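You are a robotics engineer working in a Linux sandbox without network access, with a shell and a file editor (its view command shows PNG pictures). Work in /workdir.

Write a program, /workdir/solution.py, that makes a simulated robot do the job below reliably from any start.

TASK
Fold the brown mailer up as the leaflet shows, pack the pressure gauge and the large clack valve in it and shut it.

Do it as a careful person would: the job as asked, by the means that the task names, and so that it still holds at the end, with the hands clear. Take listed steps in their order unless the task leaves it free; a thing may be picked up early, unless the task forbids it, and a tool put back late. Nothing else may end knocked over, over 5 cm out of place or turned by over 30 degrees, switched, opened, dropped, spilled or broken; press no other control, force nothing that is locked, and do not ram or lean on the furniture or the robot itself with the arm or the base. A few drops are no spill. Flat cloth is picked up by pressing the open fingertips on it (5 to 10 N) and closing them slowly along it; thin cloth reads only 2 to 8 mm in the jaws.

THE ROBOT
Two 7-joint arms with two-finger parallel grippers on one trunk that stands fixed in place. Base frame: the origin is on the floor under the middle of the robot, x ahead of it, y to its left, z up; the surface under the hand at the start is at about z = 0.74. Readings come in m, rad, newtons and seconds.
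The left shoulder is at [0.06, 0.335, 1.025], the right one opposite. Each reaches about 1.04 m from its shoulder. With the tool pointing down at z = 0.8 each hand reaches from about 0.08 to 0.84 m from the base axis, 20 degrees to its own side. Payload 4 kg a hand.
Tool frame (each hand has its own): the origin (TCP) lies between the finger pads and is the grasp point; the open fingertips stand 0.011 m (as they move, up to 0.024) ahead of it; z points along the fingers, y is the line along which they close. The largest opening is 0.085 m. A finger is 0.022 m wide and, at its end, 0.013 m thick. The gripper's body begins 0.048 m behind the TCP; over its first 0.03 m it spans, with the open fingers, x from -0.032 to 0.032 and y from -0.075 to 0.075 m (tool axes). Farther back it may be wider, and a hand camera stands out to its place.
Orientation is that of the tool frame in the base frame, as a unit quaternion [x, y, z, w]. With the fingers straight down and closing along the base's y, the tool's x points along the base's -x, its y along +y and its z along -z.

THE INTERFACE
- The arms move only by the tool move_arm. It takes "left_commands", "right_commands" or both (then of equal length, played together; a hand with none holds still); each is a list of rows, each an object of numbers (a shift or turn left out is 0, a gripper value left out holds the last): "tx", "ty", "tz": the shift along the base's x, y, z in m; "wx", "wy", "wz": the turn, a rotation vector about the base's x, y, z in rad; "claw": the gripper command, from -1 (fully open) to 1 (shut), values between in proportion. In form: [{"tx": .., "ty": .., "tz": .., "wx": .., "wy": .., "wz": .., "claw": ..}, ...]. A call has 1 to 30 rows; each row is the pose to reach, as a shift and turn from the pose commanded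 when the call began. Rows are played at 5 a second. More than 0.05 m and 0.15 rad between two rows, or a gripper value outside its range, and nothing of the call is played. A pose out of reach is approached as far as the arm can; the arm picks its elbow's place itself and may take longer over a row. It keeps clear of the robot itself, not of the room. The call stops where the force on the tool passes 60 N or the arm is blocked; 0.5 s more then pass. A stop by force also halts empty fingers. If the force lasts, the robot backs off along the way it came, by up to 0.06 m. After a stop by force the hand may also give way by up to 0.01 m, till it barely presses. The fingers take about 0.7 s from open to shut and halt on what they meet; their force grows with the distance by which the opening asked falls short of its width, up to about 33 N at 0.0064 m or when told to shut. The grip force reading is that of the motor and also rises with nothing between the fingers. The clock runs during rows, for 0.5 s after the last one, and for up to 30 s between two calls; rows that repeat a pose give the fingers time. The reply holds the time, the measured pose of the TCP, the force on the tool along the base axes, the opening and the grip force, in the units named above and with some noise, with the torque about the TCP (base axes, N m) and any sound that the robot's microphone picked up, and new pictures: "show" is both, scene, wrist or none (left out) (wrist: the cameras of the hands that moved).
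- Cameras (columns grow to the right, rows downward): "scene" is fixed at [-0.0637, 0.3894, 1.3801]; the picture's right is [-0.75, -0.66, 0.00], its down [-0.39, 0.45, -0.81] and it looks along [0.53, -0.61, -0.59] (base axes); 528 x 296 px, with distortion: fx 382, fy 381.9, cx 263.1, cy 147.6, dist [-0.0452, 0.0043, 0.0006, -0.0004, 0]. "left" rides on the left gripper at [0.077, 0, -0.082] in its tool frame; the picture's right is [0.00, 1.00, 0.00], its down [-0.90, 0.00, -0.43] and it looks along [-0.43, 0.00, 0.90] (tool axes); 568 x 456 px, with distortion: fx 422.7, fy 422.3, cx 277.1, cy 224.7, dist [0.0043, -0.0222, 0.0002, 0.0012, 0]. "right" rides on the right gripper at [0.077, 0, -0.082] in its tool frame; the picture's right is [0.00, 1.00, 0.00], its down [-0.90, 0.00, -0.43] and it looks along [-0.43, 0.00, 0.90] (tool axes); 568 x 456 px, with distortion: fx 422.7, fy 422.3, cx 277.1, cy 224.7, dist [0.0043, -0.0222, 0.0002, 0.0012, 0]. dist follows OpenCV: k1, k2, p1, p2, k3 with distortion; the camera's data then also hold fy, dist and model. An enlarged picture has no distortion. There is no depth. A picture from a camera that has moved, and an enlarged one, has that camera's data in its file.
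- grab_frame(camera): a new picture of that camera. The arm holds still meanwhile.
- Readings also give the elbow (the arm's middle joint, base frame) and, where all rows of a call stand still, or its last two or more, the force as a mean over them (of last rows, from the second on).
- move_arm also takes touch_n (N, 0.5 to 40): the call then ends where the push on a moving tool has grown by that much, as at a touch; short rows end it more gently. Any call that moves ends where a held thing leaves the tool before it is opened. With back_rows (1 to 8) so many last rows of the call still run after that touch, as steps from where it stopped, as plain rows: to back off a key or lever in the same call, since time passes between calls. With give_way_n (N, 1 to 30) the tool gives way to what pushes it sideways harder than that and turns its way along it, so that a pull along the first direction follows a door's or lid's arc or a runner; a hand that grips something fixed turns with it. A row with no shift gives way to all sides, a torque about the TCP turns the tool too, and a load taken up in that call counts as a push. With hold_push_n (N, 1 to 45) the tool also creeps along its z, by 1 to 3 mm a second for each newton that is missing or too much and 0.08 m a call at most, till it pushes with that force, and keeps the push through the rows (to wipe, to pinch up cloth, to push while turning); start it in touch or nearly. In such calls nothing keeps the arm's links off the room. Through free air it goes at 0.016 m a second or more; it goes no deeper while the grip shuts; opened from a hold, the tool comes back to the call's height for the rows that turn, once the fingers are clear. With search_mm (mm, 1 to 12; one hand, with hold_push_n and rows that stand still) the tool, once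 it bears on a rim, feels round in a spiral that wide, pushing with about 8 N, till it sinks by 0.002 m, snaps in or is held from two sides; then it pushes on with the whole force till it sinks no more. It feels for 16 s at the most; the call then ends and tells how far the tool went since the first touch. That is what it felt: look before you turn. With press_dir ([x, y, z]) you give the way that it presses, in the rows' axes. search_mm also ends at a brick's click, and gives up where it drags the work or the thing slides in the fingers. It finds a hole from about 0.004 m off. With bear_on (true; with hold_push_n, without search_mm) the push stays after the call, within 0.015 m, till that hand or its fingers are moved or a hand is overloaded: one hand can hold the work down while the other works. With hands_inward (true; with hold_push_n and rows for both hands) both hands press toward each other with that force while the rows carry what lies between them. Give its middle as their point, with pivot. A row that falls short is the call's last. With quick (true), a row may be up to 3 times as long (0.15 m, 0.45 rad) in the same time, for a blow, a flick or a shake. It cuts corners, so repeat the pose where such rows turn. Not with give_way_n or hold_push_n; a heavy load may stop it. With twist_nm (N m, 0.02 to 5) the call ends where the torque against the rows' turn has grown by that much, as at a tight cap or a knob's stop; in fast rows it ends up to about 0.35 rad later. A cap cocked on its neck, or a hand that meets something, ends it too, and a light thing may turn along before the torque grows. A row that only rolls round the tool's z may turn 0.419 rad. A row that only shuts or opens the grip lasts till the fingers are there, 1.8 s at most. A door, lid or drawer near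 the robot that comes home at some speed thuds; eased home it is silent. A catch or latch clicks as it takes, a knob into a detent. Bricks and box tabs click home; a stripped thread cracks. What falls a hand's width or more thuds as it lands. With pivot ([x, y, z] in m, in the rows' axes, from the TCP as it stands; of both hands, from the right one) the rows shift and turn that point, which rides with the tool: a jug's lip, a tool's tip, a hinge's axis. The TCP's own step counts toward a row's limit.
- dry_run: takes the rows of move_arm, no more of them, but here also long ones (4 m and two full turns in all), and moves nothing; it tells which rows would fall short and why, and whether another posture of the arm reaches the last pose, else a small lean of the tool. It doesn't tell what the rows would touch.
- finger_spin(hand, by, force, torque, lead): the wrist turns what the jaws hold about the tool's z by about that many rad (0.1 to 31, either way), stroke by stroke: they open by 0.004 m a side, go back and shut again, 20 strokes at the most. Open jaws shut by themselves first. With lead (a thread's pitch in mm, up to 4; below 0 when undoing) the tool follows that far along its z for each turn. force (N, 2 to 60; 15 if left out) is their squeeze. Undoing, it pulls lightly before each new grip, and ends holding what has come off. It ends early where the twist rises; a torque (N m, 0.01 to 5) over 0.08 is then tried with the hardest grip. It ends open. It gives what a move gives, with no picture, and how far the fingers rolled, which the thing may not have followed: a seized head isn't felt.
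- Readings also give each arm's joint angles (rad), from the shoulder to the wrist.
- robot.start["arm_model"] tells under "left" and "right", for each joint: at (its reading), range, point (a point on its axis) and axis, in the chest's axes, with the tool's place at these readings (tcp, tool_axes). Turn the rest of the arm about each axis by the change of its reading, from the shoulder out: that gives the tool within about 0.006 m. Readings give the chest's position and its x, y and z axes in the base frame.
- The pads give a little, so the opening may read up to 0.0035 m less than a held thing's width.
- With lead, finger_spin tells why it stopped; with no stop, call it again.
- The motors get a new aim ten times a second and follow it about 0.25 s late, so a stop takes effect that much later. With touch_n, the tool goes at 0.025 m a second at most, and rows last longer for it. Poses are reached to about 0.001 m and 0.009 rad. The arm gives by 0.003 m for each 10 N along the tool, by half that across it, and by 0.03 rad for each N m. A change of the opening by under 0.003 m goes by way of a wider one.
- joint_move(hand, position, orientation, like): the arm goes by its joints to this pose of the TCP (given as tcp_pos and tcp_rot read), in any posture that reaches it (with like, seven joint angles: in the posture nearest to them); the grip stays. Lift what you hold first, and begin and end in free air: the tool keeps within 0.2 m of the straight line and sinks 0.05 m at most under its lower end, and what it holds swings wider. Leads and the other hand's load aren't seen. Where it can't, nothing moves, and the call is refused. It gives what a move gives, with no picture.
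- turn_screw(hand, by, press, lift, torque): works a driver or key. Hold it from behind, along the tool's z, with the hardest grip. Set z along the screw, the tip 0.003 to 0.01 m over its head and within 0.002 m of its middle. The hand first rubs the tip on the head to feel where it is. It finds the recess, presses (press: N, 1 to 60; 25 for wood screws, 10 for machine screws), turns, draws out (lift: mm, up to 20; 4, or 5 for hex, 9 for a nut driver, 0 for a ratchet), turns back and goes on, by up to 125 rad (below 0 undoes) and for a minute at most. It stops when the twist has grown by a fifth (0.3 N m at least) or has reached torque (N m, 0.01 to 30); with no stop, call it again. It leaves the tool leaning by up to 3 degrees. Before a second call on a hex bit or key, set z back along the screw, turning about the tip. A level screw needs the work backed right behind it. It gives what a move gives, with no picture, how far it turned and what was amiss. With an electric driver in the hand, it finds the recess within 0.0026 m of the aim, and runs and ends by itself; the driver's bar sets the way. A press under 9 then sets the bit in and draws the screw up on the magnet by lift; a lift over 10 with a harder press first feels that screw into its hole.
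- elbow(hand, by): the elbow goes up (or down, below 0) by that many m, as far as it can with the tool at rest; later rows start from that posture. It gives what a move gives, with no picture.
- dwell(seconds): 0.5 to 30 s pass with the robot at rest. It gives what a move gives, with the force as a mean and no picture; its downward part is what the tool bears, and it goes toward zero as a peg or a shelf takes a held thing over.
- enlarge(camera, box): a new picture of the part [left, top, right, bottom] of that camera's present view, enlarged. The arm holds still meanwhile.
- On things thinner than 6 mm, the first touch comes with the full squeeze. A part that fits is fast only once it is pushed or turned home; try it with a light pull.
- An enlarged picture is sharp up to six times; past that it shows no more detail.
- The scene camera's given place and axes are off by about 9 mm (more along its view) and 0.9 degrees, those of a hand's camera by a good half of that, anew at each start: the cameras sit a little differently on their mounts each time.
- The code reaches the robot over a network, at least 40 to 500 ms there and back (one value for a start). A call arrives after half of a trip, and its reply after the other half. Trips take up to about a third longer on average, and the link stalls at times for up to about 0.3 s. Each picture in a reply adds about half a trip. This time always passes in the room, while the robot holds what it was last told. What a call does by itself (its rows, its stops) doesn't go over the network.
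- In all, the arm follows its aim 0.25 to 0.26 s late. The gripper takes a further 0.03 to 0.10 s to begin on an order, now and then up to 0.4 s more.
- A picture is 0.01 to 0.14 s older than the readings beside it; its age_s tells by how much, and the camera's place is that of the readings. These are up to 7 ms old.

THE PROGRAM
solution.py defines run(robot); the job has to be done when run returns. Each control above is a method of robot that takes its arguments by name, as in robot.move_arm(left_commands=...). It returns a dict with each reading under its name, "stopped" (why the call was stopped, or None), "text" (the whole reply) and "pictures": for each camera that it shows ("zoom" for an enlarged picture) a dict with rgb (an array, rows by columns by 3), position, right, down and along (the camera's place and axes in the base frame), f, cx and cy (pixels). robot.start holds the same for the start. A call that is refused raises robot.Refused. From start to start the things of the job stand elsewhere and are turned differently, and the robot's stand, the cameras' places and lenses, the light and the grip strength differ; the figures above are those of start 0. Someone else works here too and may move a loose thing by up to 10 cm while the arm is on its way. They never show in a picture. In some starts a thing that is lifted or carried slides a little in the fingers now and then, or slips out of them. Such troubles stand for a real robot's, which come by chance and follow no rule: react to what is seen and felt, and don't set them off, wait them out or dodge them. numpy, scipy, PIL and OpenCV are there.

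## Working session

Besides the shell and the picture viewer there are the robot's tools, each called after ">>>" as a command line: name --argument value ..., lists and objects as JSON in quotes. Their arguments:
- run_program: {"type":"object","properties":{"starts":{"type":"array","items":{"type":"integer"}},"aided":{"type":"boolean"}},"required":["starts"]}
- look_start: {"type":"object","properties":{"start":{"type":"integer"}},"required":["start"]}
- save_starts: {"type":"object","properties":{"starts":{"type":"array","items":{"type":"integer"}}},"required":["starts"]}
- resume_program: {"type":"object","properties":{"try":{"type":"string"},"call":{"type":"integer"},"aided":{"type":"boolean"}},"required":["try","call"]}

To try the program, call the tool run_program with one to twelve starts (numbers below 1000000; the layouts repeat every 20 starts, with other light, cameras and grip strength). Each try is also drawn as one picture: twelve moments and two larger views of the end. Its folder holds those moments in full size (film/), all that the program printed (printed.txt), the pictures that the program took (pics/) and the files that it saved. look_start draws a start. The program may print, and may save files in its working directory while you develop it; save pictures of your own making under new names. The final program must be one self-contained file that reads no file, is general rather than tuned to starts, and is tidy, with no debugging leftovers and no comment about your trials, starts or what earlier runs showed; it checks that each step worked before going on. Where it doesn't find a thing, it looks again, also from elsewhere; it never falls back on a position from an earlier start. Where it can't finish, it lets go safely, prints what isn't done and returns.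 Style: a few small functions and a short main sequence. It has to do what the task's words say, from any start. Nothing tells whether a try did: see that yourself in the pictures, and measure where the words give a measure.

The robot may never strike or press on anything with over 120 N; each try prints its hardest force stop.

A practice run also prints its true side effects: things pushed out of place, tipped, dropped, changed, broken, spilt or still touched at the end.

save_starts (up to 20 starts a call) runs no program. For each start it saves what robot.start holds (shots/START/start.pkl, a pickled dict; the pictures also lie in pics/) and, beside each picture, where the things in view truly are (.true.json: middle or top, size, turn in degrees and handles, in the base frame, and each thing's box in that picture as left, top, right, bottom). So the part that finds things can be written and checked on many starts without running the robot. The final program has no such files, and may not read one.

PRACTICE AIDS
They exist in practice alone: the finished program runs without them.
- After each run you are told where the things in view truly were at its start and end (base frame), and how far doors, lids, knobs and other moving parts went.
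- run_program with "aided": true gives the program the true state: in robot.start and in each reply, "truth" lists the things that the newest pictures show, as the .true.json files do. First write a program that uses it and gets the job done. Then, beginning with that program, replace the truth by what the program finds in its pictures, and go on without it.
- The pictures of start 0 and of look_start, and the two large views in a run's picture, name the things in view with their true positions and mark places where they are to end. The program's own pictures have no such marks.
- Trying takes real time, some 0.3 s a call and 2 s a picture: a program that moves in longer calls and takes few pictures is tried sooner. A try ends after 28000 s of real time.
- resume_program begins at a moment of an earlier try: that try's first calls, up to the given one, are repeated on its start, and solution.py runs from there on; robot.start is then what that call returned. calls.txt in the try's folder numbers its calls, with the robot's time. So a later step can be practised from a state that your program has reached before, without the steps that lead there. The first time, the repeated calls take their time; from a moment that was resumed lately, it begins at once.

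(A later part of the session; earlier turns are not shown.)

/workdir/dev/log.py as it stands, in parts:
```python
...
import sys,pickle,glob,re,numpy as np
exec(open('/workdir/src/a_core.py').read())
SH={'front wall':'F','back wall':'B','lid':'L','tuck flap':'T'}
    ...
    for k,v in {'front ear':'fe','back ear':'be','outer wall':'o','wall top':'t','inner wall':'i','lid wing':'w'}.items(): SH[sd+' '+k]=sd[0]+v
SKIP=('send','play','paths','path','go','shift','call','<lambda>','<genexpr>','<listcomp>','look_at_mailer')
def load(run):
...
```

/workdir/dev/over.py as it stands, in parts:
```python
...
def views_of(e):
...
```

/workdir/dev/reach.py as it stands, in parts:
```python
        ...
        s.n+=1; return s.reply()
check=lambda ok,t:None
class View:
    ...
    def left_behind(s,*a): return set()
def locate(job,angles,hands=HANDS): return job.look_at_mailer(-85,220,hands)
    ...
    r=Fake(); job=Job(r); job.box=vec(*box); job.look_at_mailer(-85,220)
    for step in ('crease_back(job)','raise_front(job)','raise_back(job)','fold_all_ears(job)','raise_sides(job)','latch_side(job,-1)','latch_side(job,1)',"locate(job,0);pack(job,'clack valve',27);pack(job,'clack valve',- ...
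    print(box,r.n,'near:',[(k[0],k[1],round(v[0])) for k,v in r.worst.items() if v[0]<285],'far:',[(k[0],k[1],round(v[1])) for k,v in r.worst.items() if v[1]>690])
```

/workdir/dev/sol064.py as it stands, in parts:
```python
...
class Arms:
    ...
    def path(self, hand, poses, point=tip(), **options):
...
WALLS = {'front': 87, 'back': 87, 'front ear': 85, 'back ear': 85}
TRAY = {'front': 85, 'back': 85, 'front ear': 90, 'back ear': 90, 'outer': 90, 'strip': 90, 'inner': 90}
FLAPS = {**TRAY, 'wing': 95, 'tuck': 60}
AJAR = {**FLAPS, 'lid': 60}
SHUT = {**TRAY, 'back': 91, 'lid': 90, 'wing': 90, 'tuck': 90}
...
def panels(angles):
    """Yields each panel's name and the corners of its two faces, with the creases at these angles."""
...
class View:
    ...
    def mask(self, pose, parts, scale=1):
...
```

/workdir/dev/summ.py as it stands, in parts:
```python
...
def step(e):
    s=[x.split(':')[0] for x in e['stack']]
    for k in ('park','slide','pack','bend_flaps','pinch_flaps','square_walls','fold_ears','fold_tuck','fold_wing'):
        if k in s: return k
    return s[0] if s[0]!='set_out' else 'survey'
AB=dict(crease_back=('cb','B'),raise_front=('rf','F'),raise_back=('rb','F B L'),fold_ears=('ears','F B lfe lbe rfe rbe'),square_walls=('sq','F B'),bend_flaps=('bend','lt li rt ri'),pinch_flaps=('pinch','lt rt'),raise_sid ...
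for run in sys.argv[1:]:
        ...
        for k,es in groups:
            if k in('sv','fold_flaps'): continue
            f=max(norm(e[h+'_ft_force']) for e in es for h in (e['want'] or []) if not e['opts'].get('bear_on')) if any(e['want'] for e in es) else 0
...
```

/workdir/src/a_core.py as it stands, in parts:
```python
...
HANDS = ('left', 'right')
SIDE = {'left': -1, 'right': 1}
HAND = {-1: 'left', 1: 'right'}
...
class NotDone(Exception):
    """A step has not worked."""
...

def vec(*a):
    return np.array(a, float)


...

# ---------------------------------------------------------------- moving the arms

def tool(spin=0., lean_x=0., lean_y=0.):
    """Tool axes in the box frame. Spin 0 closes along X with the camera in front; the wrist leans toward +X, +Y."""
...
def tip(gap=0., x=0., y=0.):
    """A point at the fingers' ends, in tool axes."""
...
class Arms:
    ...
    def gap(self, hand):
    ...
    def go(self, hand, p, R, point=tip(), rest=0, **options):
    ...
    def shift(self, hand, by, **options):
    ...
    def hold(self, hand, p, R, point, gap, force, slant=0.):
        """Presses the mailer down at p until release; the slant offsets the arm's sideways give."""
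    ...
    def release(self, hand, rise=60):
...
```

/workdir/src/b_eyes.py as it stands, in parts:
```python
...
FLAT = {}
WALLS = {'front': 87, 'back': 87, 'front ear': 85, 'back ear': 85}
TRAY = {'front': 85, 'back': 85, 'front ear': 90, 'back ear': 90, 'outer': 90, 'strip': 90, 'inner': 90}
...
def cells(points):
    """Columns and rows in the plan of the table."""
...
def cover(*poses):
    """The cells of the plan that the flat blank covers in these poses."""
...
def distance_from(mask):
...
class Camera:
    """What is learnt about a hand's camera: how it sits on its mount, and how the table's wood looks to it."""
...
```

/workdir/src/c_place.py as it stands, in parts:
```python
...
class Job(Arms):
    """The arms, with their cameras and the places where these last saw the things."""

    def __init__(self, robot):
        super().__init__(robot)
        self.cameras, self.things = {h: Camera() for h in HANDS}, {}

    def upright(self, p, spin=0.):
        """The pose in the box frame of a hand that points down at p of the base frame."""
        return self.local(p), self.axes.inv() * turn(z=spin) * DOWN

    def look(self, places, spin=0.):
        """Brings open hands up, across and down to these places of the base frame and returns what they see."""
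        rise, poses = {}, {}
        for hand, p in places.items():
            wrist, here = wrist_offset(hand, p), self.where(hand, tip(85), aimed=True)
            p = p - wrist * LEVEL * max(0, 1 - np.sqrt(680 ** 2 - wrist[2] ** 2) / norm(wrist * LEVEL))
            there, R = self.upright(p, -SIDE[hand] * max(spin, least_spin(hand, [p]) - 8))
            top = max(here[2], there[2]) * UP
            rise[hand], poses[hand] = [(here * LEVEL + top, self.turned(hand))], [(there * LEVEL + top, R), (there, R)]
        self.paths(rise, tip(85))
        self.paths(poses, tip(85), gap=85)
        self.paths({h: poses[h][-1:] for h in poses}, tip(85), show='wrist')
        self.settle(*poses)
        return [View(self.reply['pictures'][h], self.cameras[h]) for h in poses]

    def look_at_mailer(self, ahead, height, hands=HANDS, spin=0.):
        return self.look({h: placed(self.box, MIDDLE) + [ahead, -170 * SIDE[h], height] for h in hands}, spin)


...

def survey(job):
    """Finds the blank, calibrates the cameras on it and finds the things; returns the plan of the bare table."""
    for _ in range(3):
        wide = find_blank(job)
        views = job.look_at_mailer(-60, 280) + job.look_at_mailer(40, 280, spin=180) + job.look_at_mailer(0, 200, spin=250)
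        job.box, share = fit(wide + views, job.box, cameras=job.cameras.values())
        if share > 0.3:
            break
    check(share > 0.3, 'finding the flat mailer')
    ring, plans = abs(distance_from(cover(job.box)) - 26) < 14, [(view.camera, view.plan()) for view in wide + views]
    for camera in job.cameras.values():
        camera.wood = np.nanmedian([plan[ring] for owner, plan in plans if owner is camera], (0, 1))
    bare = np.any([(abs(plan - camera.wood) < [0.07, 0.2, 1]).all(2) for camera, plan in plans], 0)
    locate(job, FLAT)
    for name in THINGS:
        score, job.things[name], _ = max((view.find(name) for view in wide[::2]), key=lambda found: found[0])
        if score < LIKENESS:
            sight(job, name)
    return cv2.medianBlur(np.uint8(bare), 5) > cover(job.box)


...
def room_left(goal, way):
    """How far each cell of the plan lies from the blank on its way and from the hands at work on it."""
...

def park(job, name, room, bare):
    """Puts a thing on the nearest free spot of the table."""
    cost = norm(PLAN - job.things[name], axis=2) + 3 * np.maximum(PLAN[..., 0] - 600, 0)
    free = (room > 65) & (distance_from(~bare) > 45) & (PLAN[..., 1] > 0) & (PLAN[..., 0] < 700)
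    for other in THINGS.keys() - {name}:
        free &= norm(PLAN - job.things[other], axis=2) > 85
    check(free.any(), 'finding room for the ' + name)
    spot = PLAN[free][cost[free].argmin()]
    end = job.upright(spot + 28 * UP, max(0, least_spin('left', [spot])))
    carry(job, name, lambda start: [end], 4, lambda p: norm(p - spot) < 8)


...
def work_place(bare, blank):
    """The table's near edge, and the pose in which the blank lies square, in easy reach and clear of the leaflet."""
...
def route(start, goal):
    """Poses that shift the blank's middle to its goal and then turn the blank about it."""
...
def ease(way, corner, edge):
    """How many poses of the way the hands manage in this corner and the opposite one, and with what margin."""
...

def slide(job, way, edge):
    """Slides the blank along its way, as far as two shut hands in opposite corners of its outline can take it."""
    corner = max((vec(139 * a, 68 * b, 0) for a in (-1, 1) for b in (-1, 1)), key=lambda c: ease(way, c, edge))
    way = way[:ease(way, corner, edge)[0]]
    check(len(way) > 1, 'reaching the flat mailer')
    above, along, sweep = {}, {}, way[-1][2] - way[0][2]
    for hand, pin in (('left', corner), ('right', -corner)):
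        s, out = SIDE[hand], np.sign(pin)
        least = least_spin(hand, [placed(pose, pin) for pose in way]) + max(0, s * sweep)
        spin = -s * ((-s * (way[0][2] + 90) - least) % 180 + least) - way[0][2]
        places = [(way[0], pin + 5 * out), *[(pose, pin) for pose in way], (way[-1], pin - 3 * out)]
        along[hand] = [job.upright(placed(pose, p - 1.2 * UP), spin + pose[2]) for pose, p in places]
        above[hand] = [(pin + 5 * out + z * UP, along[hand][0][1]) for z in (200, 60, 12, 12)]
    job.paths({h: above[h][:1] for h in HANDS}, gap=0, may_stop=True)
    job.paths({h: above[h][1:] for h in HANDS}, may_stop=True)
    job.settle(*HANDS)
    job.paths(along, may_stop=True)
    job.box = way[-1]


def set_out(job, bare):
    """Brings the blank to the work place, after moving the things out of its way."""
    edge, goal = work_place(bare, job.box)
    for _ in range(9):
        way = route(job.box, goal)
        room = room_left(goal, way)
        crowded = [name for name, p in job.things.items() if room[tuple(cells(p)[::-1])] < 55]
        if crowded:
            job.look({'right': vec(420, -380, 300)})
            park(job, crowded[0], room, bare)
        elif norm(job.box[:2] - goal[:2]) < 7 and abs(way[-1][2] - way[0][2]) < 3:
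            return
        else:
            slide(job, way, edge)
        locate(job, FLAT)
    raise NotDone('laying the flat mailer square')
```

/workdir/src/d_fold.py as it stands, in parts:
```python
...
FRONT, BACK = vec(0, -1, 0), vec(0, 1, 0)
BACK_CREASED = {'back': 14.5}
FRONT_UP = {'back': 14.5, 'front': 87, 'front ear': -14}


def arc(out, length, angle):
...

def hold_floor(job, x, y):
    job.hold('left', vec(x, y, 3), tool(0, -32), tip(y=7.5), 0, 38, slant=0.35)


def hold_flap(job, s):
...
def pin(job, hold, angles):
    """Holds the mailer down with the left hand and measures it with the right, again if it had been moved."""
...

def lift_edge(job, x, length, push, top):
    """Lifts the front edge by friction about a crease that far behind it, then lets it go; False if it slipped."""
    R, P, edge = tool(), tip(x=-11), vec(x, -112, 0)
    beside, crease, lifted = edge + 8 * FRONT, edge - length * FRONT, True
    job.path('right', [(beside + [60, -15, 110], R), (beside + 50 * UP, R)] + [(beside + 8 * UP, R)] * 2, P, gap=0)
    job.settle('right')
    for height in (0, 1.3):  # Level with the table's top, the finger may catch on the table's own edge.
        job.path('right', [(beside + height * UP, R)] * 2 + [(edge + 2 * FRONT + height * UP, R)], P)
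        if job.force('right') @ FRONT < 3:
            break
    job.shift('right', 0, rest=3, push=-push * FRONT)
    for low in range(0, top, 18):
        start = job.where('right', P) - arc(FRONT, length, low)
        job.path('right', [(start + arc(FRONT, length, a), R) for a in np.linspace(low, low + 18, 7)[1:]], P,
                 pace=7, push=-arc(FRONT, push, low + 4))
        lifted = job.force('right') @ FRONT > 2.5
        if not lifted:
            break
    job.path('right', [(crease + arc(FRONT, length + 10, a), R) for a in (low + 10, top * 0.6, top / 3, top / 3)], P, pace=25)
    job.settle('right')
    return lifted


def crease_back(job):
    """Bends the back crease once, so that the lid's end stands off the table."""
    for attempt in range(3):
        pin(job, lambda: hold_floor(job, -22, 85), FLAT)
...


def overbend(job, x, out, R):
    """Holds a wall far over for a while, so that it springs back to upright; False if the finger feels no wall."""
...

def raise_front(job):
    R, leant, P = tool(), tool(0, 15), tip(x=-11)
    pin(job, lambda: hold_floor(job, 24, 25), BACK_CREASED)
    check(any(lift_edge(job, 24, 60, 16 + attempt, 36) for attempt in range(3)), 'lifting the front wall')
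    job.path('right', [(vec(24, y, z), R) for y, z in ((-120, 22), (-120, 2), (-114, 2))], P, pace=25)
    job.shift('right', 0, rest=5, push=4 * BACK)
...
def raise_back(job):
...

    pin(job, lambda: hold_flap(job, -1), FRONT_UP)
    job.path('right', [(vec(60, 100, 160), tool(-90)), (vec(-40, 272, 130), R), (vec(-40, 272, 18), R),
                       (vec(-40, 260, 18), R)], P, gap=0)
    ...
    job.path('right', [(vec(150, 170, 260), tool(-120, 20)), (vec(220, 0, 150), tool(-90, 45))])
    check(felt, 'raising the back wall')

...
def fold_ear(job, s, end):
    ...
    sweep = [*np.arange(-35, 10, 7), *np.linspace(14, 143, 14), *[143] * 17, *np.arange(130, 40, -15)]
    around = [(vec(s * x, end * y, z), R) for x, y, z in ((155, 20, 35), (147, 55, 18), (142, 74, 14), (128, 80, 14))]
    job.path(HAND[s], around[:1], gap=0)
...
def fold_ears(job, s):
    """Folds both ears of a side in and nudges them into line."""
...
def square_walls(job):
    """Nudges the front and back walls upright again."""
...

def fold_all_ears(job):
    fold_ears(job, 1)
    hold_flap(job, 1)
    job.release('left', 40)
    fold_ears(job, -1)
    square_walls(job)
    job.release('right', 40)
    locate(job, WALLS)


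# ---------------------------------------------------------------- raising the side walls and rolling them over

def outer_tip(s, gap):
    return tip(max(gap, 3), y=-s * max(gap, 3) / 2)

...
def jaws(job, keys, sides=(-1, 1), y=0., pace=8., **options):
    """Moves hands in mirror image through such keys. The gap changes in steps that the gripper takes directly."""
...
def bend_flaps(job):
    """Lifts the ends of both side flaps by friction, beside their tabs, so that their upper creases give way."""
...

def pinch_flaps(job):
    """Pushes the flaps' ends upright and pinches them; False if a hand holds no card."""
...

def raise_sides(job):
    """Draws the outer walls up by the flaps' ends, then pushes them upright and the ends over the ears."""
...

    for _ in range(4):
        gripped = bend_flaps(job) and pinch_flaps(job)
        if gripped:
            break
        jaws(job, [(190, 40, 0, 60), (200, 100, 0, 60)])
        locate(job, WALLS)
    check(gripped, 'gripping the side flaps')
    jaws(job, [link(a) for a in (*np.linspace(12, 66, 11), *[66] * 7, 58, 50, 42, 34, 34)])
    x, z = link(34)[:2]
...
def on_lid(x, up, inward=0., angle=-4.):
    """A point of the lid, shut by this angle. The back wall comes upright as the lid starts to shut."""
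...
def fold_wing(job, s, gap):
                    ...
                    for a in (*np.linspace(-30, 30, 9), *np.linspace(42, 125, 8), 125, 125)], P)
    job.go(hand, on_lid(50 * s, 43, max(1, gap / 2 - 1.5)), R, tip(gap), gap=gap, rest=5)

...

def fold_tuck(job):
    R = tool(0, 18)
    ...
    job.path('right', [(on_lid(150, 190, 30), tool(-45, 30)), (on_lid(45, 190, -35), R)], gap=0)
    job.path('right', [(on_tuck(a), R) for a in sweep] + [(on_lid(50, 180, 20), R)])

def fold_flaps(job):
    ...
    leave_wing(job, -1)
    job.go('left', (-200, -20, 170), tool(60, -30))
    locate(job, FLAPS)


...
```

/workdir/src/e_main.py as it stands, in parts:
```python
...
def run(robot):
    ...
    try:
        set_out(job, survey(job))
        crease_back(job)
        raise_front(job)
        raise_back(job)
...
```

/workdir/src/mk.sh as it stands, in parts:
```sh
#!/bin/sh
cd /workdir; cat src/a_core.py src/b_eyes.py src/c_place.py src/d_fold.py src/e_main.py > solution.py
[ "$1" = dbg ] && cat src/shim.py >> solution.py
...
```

```bash
cd /workdir; cat > my/e9.py <<'E'
import sys; sys.path.insert(0,'/workdir/dev')
from over import *
EARS_OUT={'front': 80, 'back': 80, 'front ear': -12, 'back ear': -12}
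def shares(v,pose,before,after):
    pink, warm, bright = np.moveaxis(cv2.blur(v.colour, (5, 5)) - v.camera.wood, 2, 0)
    card = (pink > 0.06) & (abs(warm) < 0.25) & (bright > -1.2)
    bare = cv2.dilate(v.mask(pose, panels(after)), np.ones((15, 15))) == 0
    return ' '.join('%s %d:%.2f'%(part[0],pl.sum(),card[pl].mean()) for part in panels(before) for pl in [bare & (v.mask(pose, [part]) > 0)] if pl.sum()>50)
for r in sorted(glob.glob('runs/06[124]_*')):
    L=load(r.split('/')[-1])
    for i,e in enumerate(L):
        if not e['pictures']: continue
        top=e['stack'][0].split(':')[0]
        for name,b,a in (('fold_all_ears',{**WALLS,'front ear':-12,'back ear':-12},WALLS),('fold_flaps',TRAY,FLAPS),('shut_lid',AJAR,SHUT)):
            if top==name and name in sys.argv:
                box=L[i+1]['box'] if i+1<len(L) else e['box']
                print(r[5:],e['n'],name[:9],' | '.join(shares(v,box,b,a) for v in views_of(e)),{k:round(e['A'].get(k,0)) for k in dict(fold_all_ears=('lfe','lbe','rfe','rbe'),fold_flaps=('lw','rw','T'),shut_lid=('L',))[name] })
E
python3 my/e9.py fold_all_ears fold_flaps shut_lid | cut -c1-250
```

```text
061_start0 146 fold_all_ front ear 73:0.00 back ear 1729:0.00 | front ear 79:0.00 back ear 1915:0.00 {'lfe': 87, 'lbe': 87, 'rfe': 84, 'rbe': 84}
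061_start0 238 fold_flap tuck 2828:0.02 wing 5779:0.00 | tuck 971:0.00 wing 6202:0.00 {'lw': 104, 'rw': 80, 'T': 56}
061_start0 260 shut_lid  | lid 53:0.00 {'L': 53}
061_start10 124 fold_all_ front ear 73:0.00 back ear 1802:0.00 | front ear 59:0.00 back ear 1771:0.00 {'lfe': 86, 'lbe': 86, 'rfe': 85, 'rbe': 84}
061_start10 230 fold_flap tuck 3054:0.02 wing 6043:0.00 | tuck 1953:0.00 wing 5640:0.05 {'lw': 104, 'rw': 82, 'T': 53}
061_start10 233 fold_flap tuck 6911:0.01 wing 3647:0.00 | tuck 6414:0.00 wing 3503:0.00 {'lw': 104, 'rw': 82, 'T': 53}
061_start10 236 fold_flap tuck 1235:0.00 tuck 5333:0.02 wing 2403:0.00 | tuck 4854:0.02 tuck 1409:0.00 wing 2243:0.00 {'lw': 104, 'rw': 82, 'T': 53}
061_start10 256 shut_lid  |  {'L': 56}
061_start3 130 fold_all_ front ear 70:0.00 back ear 1872:0.00 | front ear 95:0.00 back ear 1844:0.00 {'lfe': 88, 'lbe': 89, 'rfe': 84, 'rbe': 84}
061_start3 222 fold_flap tuck 2137:0.02 wing 6237:0.00 | tuck 2394:0.00 wing 5986:0.01 {'lw': 104, 'rw': 82, 'T': 54}
061_start3 225 fold_flap tuck 6641:0.01 wing 3714:0.00 | tuck 6425:0.00 wing 3588:0.00 {'lw': 104, 'rw': 82, 'T': 54}
061_start3 228 fold_flap tuck 988:0.00 tuck 5554:0.03 wing 2502:0.00 | tuck 5141:0.02 tuck 1237:0.00 wing 2369:0.00 {'lw': 104, 'rw': 82, 'T': 54}
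061_start3 248 shut_lid  |  {'L': 55}
062_start10 121 fold_all_ front ear 88:0.00 back ear 1816:0.00 | front ear 68:0.00 back ear 1766:0.00 {'lfe': 87, 'lbe': 88, 'rfe': 85, 'rbe': 85}
062_start10 216 fold_flap tuck 2711:0.01 wing 5930:0.00 | tuck 1525:0.00 wing 5707:0.05 {'lw': 104, 'rw': 81, 'T': 53}
062_start10 234 shut_lid back 80:0.00 lid 264:0.00 lid 2497:0.00 tuck 2480:0.02 tuck 2827:0.02 wing 2126:0.00 {'L': 91}
062_start12 164 fold_all_ front ear 61:0.00 back ear 1789:0.00 | back ear 1252:0.89 {'lfe': -12, 'lbe': -12, 'rfe': 85, 'rbe': 86}
062_start17 142 fold_all_ front ear 113:0.00 back ear 2071:0.00 | front ear 79:0.00 back ear 1996:0.00 {'lfe': 88, 'lbe': 86, 'rfe': 85, 'rbe': 86}
062_start3 129 fold_all_ front ear 86:0.00 back ear 1854:0.00 | front ear 81:0.00 back ear 1867:0.00 {'lfe': 85, 'lbe': 85, 'rfe': 85, 'rbe': 88}
064_start0 147 fold_all_ front ear 75:0.00 back ear 1711:0.00 | front ear 84:0.00 back ear 1909:0.00 {'lfe': 83, 'lbe': 86, 'rfe': 84, 'rbe': 88}
064_start0 241 fold_flap tuck 3191:0.02 wing 5844:0.00 | tuck 1070:0.00 wing 6129:0.01 {'lw': 104, 'rw': 82, 'T': 57}
064_start0 258 shut_lid back 102:0.00 lid 319:0.00 lid 2722:0.00 tuck 2840:0.00 tuck 2997:0.00 wing 2264:0.00 {'L': 90}
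064_start1 129 fold_all_ front ear 79:0.00 back ear 1846:0.00 | front ear 60:0.00 back ear 1857:0.00 {'lfe': 86, 'lbe': 85, 'rfe': 86, 'rbe': 88}
064_start1 236 fold_flap tuck 1472:0.03 wing 6068:0.00 | tuck 325:0.00 wing 6020:0.04 {'lw': 104, 'rw': 84, 'T': 54}
064_start1 254 shut_lid back 98:0.00 lid 409:0.00 lid 2711:0.00 tuck 2729:0.00 tuck 2819:0.00 wing 2311:0.00 {'L': 91}
064_start12 167 fold_all_ front ear 60:0.00 back ear 1769:0.00 | front ear 69:0.00 back ear 1699:0.00 {'lfe': 85, 'lbe': 85, 'rfe': 84, 'rbe': 86}
064_start12 264 fold_flap tuck 2431:0.00 wing 5814:0.00 | tuck 2651:0.00 wing 5312:0.00 {'lw': 104, 'rw': 83, 'T': 54}
064_start12 281 shut_lid back 76:0.00 lid 258:0.00 lid 2474:0.00 tuck 2444:0.00 tuck 2782:0.00 wing 2034:0.00 {'L': 91}
064_start17 161 fold_all_ back ear 1801:0.00 | back ear 1875:0.82 {'lfe': -82, 'lbe': -12, 'rfe': 89, 'rbe': 83}
064_start17 164 fold_all_ front ear 561:0.00 back ear 497:0.00 | back ear 704:0.91 {'lfe': -82, 'lbe': -12, 'rfe': 89, 'rbe': 83}
064_start3 139 fold_all_ front ear 88:0.00 back ear 1850:0.00 | front ear 73:0.00 back ear 1868:0.00 {'lfe': 84, 'lbe': 84, 'rfe': 84, 'rbe': 87}
064_start3 234 fold_flap tuck 1924:0.02 wing 6301:0.00 | tuck 2077:0.00 wing 5923:0.01 {'lw': 104, 'rw': 82, 'T': 56}
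064_start3 252 shut_lid back 101:0.00 lid 298:0.00 lid 2664:0.00 tuck 2699:0.00 tuck 3014:0.02 wing 2209:0.00 {'L': 90}
064_start9 177 fold_all_ front ear 87:0.00 back ear 1933:0.00 | front ear 63:0.00 back ear 2103:0.00 {'lfe': 87, 'lbe': 81, 'rfe': 85, 'rbe': 85}
064_start9 275 fold_flap tuck 1702:0.01 wing 6441:0.00 | tuck 343:0.00 wing 6741:0.00 {'lw': 104, 'rw': 82, 'T': 54}
064_start9 292 shut_lid back 133:0.00 lid 469:0.00 lid 2930:0.00 tuck 3068:0.01 tuck 3117:0.01 wing 2487:0.00 {'L': 91}
```

```bash
cd /workdir; python3 - <<'E'
def sub(f,a,b):
    s=open('src/'+f).read(); assert s.count(a)==1,(f,a,s.count(a)); open('src/'+f,'w').write(s.replace(a,b))
def swap(f,start,end,new):
    s=open('src/'+f).read(); a=s.index(start); b=s.index(end,a) if end else len(s); open('src/'+f,'w').write(s[:a]+new+s[b:])
sub('a_core.py','''def vec(*a):''','''def until_done(step, trouble, times=3):
    """Repeats a step, which is told the number of its attempt, until it reports success."""
    check(any(step(attempt) for attempt in range(times)), trouble)


def vec(*a):''')
sub('b_eyes.py','''WALLS = {'front': 87''','''BACK_CREASED = {'back': 14.5}
FRONT_UP = {**BACK_CREASED, 'front': 87, 'front ear': -12}
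EARS_OUT = {'front': 87, 'back': 87, 'front ear': -12, 'back ear': -12}
WALLS = {'front': 87''')
sub('d_fold.py','''BACK_CREASED = {'back': 14.5}
FRONT_UP = {'back': 14.5, 'front': 87, 'front ear': -14}
''','')
# survey keeps the plan in the job
sub('c_place.py','''    """Finds the blank, calibrates the cameras on it and finds the things; returns the plan of the bare table."""''','''    """Finds the blank, calibrates the cameras on it, finds the things and the bare table, and picks the work place."""''')
sub('c_place.py','''    return cv2.medianBlur(np.uint8(bare), 5) > cover(job.box)
''','''    job.bare = cv2.medianBlur(np.uint8(bare), 5) > cover(job.box)
    job.edge, job.goal = work_place(job.bare, job.box)
''')
sub('c_place.py','''    """The arms, with their cameras and the places where these last saw the things."""''','''    """The arms, with their cameras and what these have seen of the table and the things on it."""''')
sub('c_place.py','''        self.cameras, self.things = {h: Camera() for h in HANDS}, {}
''','''        self.cameras, self.things = {h: Camera() for h in HANDS}, {}
        self.bare = self.edge = self.goal = None
''')
sub('c_place.py','def park(job, name, room, bare):','def park(job, name, room):')
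sub('c_place.py','distance_from(~bare) > 45','distance_from(~job.bare) > 45')
sub('c_place.py','def slide(job, way, edge):','def slide(job, way):')
sub('c_place.py','key=lambda c: ease(way, c, edge))','key=lambda c: ease(way, c, job.edge))')
sub('c_place.py','way[:ease(way, corner, edge)[0]]','way[:ease(way, corner, job.edge)[0]]')
swap('c_place.py','def set_out(job, bare)',None,'''def at_work_place(job, slack=1):
    return norm(job.box[:2] - job.goal[:2]) < 7 * slack and abs((job.box[2] - job.goal[2] + 180) % 360 - 180) < 3 * slack


def set_out(job):
    """Brings the blank to the work place, after moving the things out of its way."""
    for _ in range(10):
        way = route(job.box, job.goal)
        room = room_left(job.goal, way)
        crowded = [name for name, p in job.things.items() if room[tuple(cells(p)[::-1])] < 55]
        if crowded:
            job.look({'right': vec(420, -380, 300)})
            park(job, crowded[0], room)
        elif at_work_place(job):
            return
        else:
            slide(job, way)
        locate(job, FLAT)
    raise NotDone('laying the flat mailer square')
''')
swap('d_fold.py','def hold_floor','def lift_edge','''def pin(job, hand, angles, *hold):
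    """Holds the mailer down with one hand and measures it with the other, again if it had been moved."""
    for _ in range(3):
        expected = job.box
        job.hold(hand, *hold)
        locate(job, angles, [HAND[-SIDE[hand]]])
        if norm(job.box - expected) < 9:
            return
        job.release(hand)
    raise NotDone('holding the mailer down')


def pin_floor(job, x, y, angles):
    pin(job, 'left', angles, vec(x, y, 3), tool(0, -32), tip(y=7.5), 0, 38, 0.35)


def pin_flap(job, s, angles):
    pin(job, HAND[s], angles, vec(s * 146, 0, 10), tool(-90 * s, 45 * s), tip(85), 80, 35)


''')
swap('d_fold.py','def crease_back','def overbend','''def crease_back(job, attempt):
    """Lays the blank square and bends its back crease once, so that the lid's end stands off the table."""
    set_out(job)
    pin_floor(job, -22, 85, FLAT)
    lifted = at_work_place(job, 2) and lift_edge(job, -22, 163, 12 + 2 * attempt, 54)
    job.shift('right', [80, 0, 60])
    job.release('left')
    return lifted


''')
sub('d_fold.py','''    pin(job, lambda: hold_floor(job, 24, 25), BACK_CREASED)
    check(any(lift_edge(job, 24, 60, 16 + attempt, 36) for attempt in range(3)), 'lifting the front wall')
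''','''    pin_floor(job, 24, 25, BACK_CREASED)
    until_done(lambda attempt: lift_edge(job, 24, 60, 16 + attempt, 36), 'lifting the front wall', 4)
''')
sub('d_fold.py',"    pin(job, lambda: hold_flap(job, -1), FRONT_UP)\n","    pin_flap(job, -1, FRONT_UP)\n")
sub('d_fold.py',"    check(felt, 'raising the back wall')","    job.release('left', 40)\n    check(felt, 'raising the back wall')")
sub('d_fold.py',"((155, 20, 35), (147, 55, 18), (142, 74, 14), (128, 80, 14))]","((160, 20, 35), (156, 55, 18), (152, 78, 14), (140, 82, 14),\n                                                              (125, 82, 14))]")
swap('d_fold.py','def fold_all_ears','# ------','''def fold_all_ears(job):
    """Each hand folds the ears of its side while the other holds the mailer; False if an ear still stands out."""
    pin_flap(job, -1, EARS_OUT)
    fold_ears(job, 1)
    job.release('left', 40)
    pin_flap(job, 1, EARS_OUT)
    fold_ears(job, -1)
    square_walls(job)
    job.release('right', 40)
    views = job.look_at_mailer(-85, 240, spin=180) + locate(job, WALLS)
    return not any(view.left_behind(job.box, EARS_OUT, WALLS) for view in views)


''')
sub('d_fold.py','''    for _ in range(4):
        gripped = bend_flaps(job) and pinch_flaps(job)
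        if gripped:
            break
        jaws(job, [(190, 40, 0, 60), (200, 100, 0, 60)])
        locate(job, WALLS)
    check(gripped, 'gripping the side flaps')
''','''    until_done(lambda _: grip_flaps(job), 'gripping the side flaps', 4)
''')
swap('d_fold.py','def pinch_flaps','def raise_sides','''def grip_flaps(job):
    """Bends the side flaps, pushes their ends upright and pinches them; False if a hand holds no card."""
    if bend_flaps(job):
        jaws(job, [(222, 18, 20, 45), (220, 3, 20, 45), (205, 3, 20, 45), (195.3, 16, 24, 45), (183.3, 29, 28, 45),
                   (170.3, 38.4, 30, 45)], pace=6)
        jaws(job, [(147, 30, 0, 30)] + [(147, 30, 0, 0)] * 3)
        if all(1.5 < job.gap(hand) < 5 for hand in HANDS):
            return True
        jaws(job, [(180, 36, 0, 60), (195, 100, 0, 60)])
    locate(job, WALLS)
    return False


''')
sub('d_fold.py',"gap=gap, rest=5)","gap=gap, rest=5 + gap)")
sub('d_fold.py','''def fold_tuck(job):''','''def square_left_wing(job):
    """Nudges the wing that served as a handle back to a right angle."""
    R = tool(0, 0, -40)
    way = [(-150, 70, 100), (-25, 70, 100), (-25, 54, 36), (-55, 54, 36), (-55, 54, 36), (-55, 54, 36), (-35, 54, 36),
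           (-35, 90, 100)]
    job.path('left', [(on_lid(*p), R) for p in way[:3]], gap=0)
    job.path('left', [(on_lid(*p), R) for p in way[3:]], pace=12)


def fold_tuck(job):''')
sub('d_fold.py',"[(on_lid(50, 180, 20), R)])","[(on_lid(50, 180, 20), R), (on_lid(190, 180, 40), R)])")
sub('d_fold.py','''    job.go('left', (-200, -20, 170), tool(60, -30))
    locate(job, FLAPS)
''','''    square_left_wing(job)
    job.go('left', (-170, -40, 200), tool())
    check(not any(view.left_behind(job.box, TRAY, FLAPS) for view in locate(job, FLAPS)), "folding the lid's flaps")
''')
sub('e_main.py','''        set_out(job, survey(job))
        crease_back(job)
''','''        survey(job)
        until_done(lambda attempt: crease_back(job, attempt), 'creasing the back wall', 4)
''')
sub('e_main.py',"        fold_all_ears(job)\n","        until_done(lambda _: fold_all_ears(job), 'folding the ears in', 2)\n")
E
sed -i "s/'crease_back(job)'/'crease_back(job,0)'/; s/^check=lambda ok,t:None/check=lambda ok,t:None\nset_out=lambda job:None\nat_work_place=lambda *a:True/; s/('send','play',/('send','until_done','play',/" dev/reach.py; sed -i "s/^SKIP=('send',/SKIP=('until_done','send',/" dev/log.py
python3 - <<'E'
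s=open('/workdir/dev/summ.py').read()
s=s.replace("s=[x.split(':')[0] for x in e['stack']]","s=[x.split(':')[0] for x in e['stack'] if x.split(':')[0] not in SKIP] or ['?']").replace("'pinch_flaps','square_walls'","'grip_flaps','square_left_wing','square_walls'").replace("pinch_flaps=","square_left_wing=('nudge','lw rw'),grip_flaps=").replace("return s[0] if s[0]!='set_out' else 'survey'","return s[0] if 'set_out' not in s else 'survey'").replace("if k in('sv','fold_flaps')","if k in('survey','fold_flaps')")
open('/workdir/dev/summ.py','w').write(s)
E
python3 dev/reach.py "[(376,-120,-90),(420,-120,-90)]"; src/mk.sh dbg
```

```text
(376, -120, -90) 191 near: [('lift_edge:41', 'r', 267), ('lift_edge:44', 'r', 270), ('lift_edge:47', 'r', 275), ('lift_edge:50', 'r', 275), ('lift_edge:55', 'r', 273), ('raise_front:85', 'r', 271), ('raise_front:86', 'r', 275), ('raise_front:88', 'r', 277), ('raise_front:89', 'r', 278), ('raise_front:92', 'r', 264), ('fold_ear:132', 'r', 277), ('fold_ear:132', 'l', 249), ('shut_lid:354', 'r', 279), ('shut_lid:356', 'r', 284)] far: [('square_walls:149', 'l', 697)]
(420, -120, -90) 191 near: [] far: [('raise_back:108', 'r', 715), ('square_walls:149', 'l', 728), ('square_walls:150', 'l', 700)]
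1096 solution.py
```

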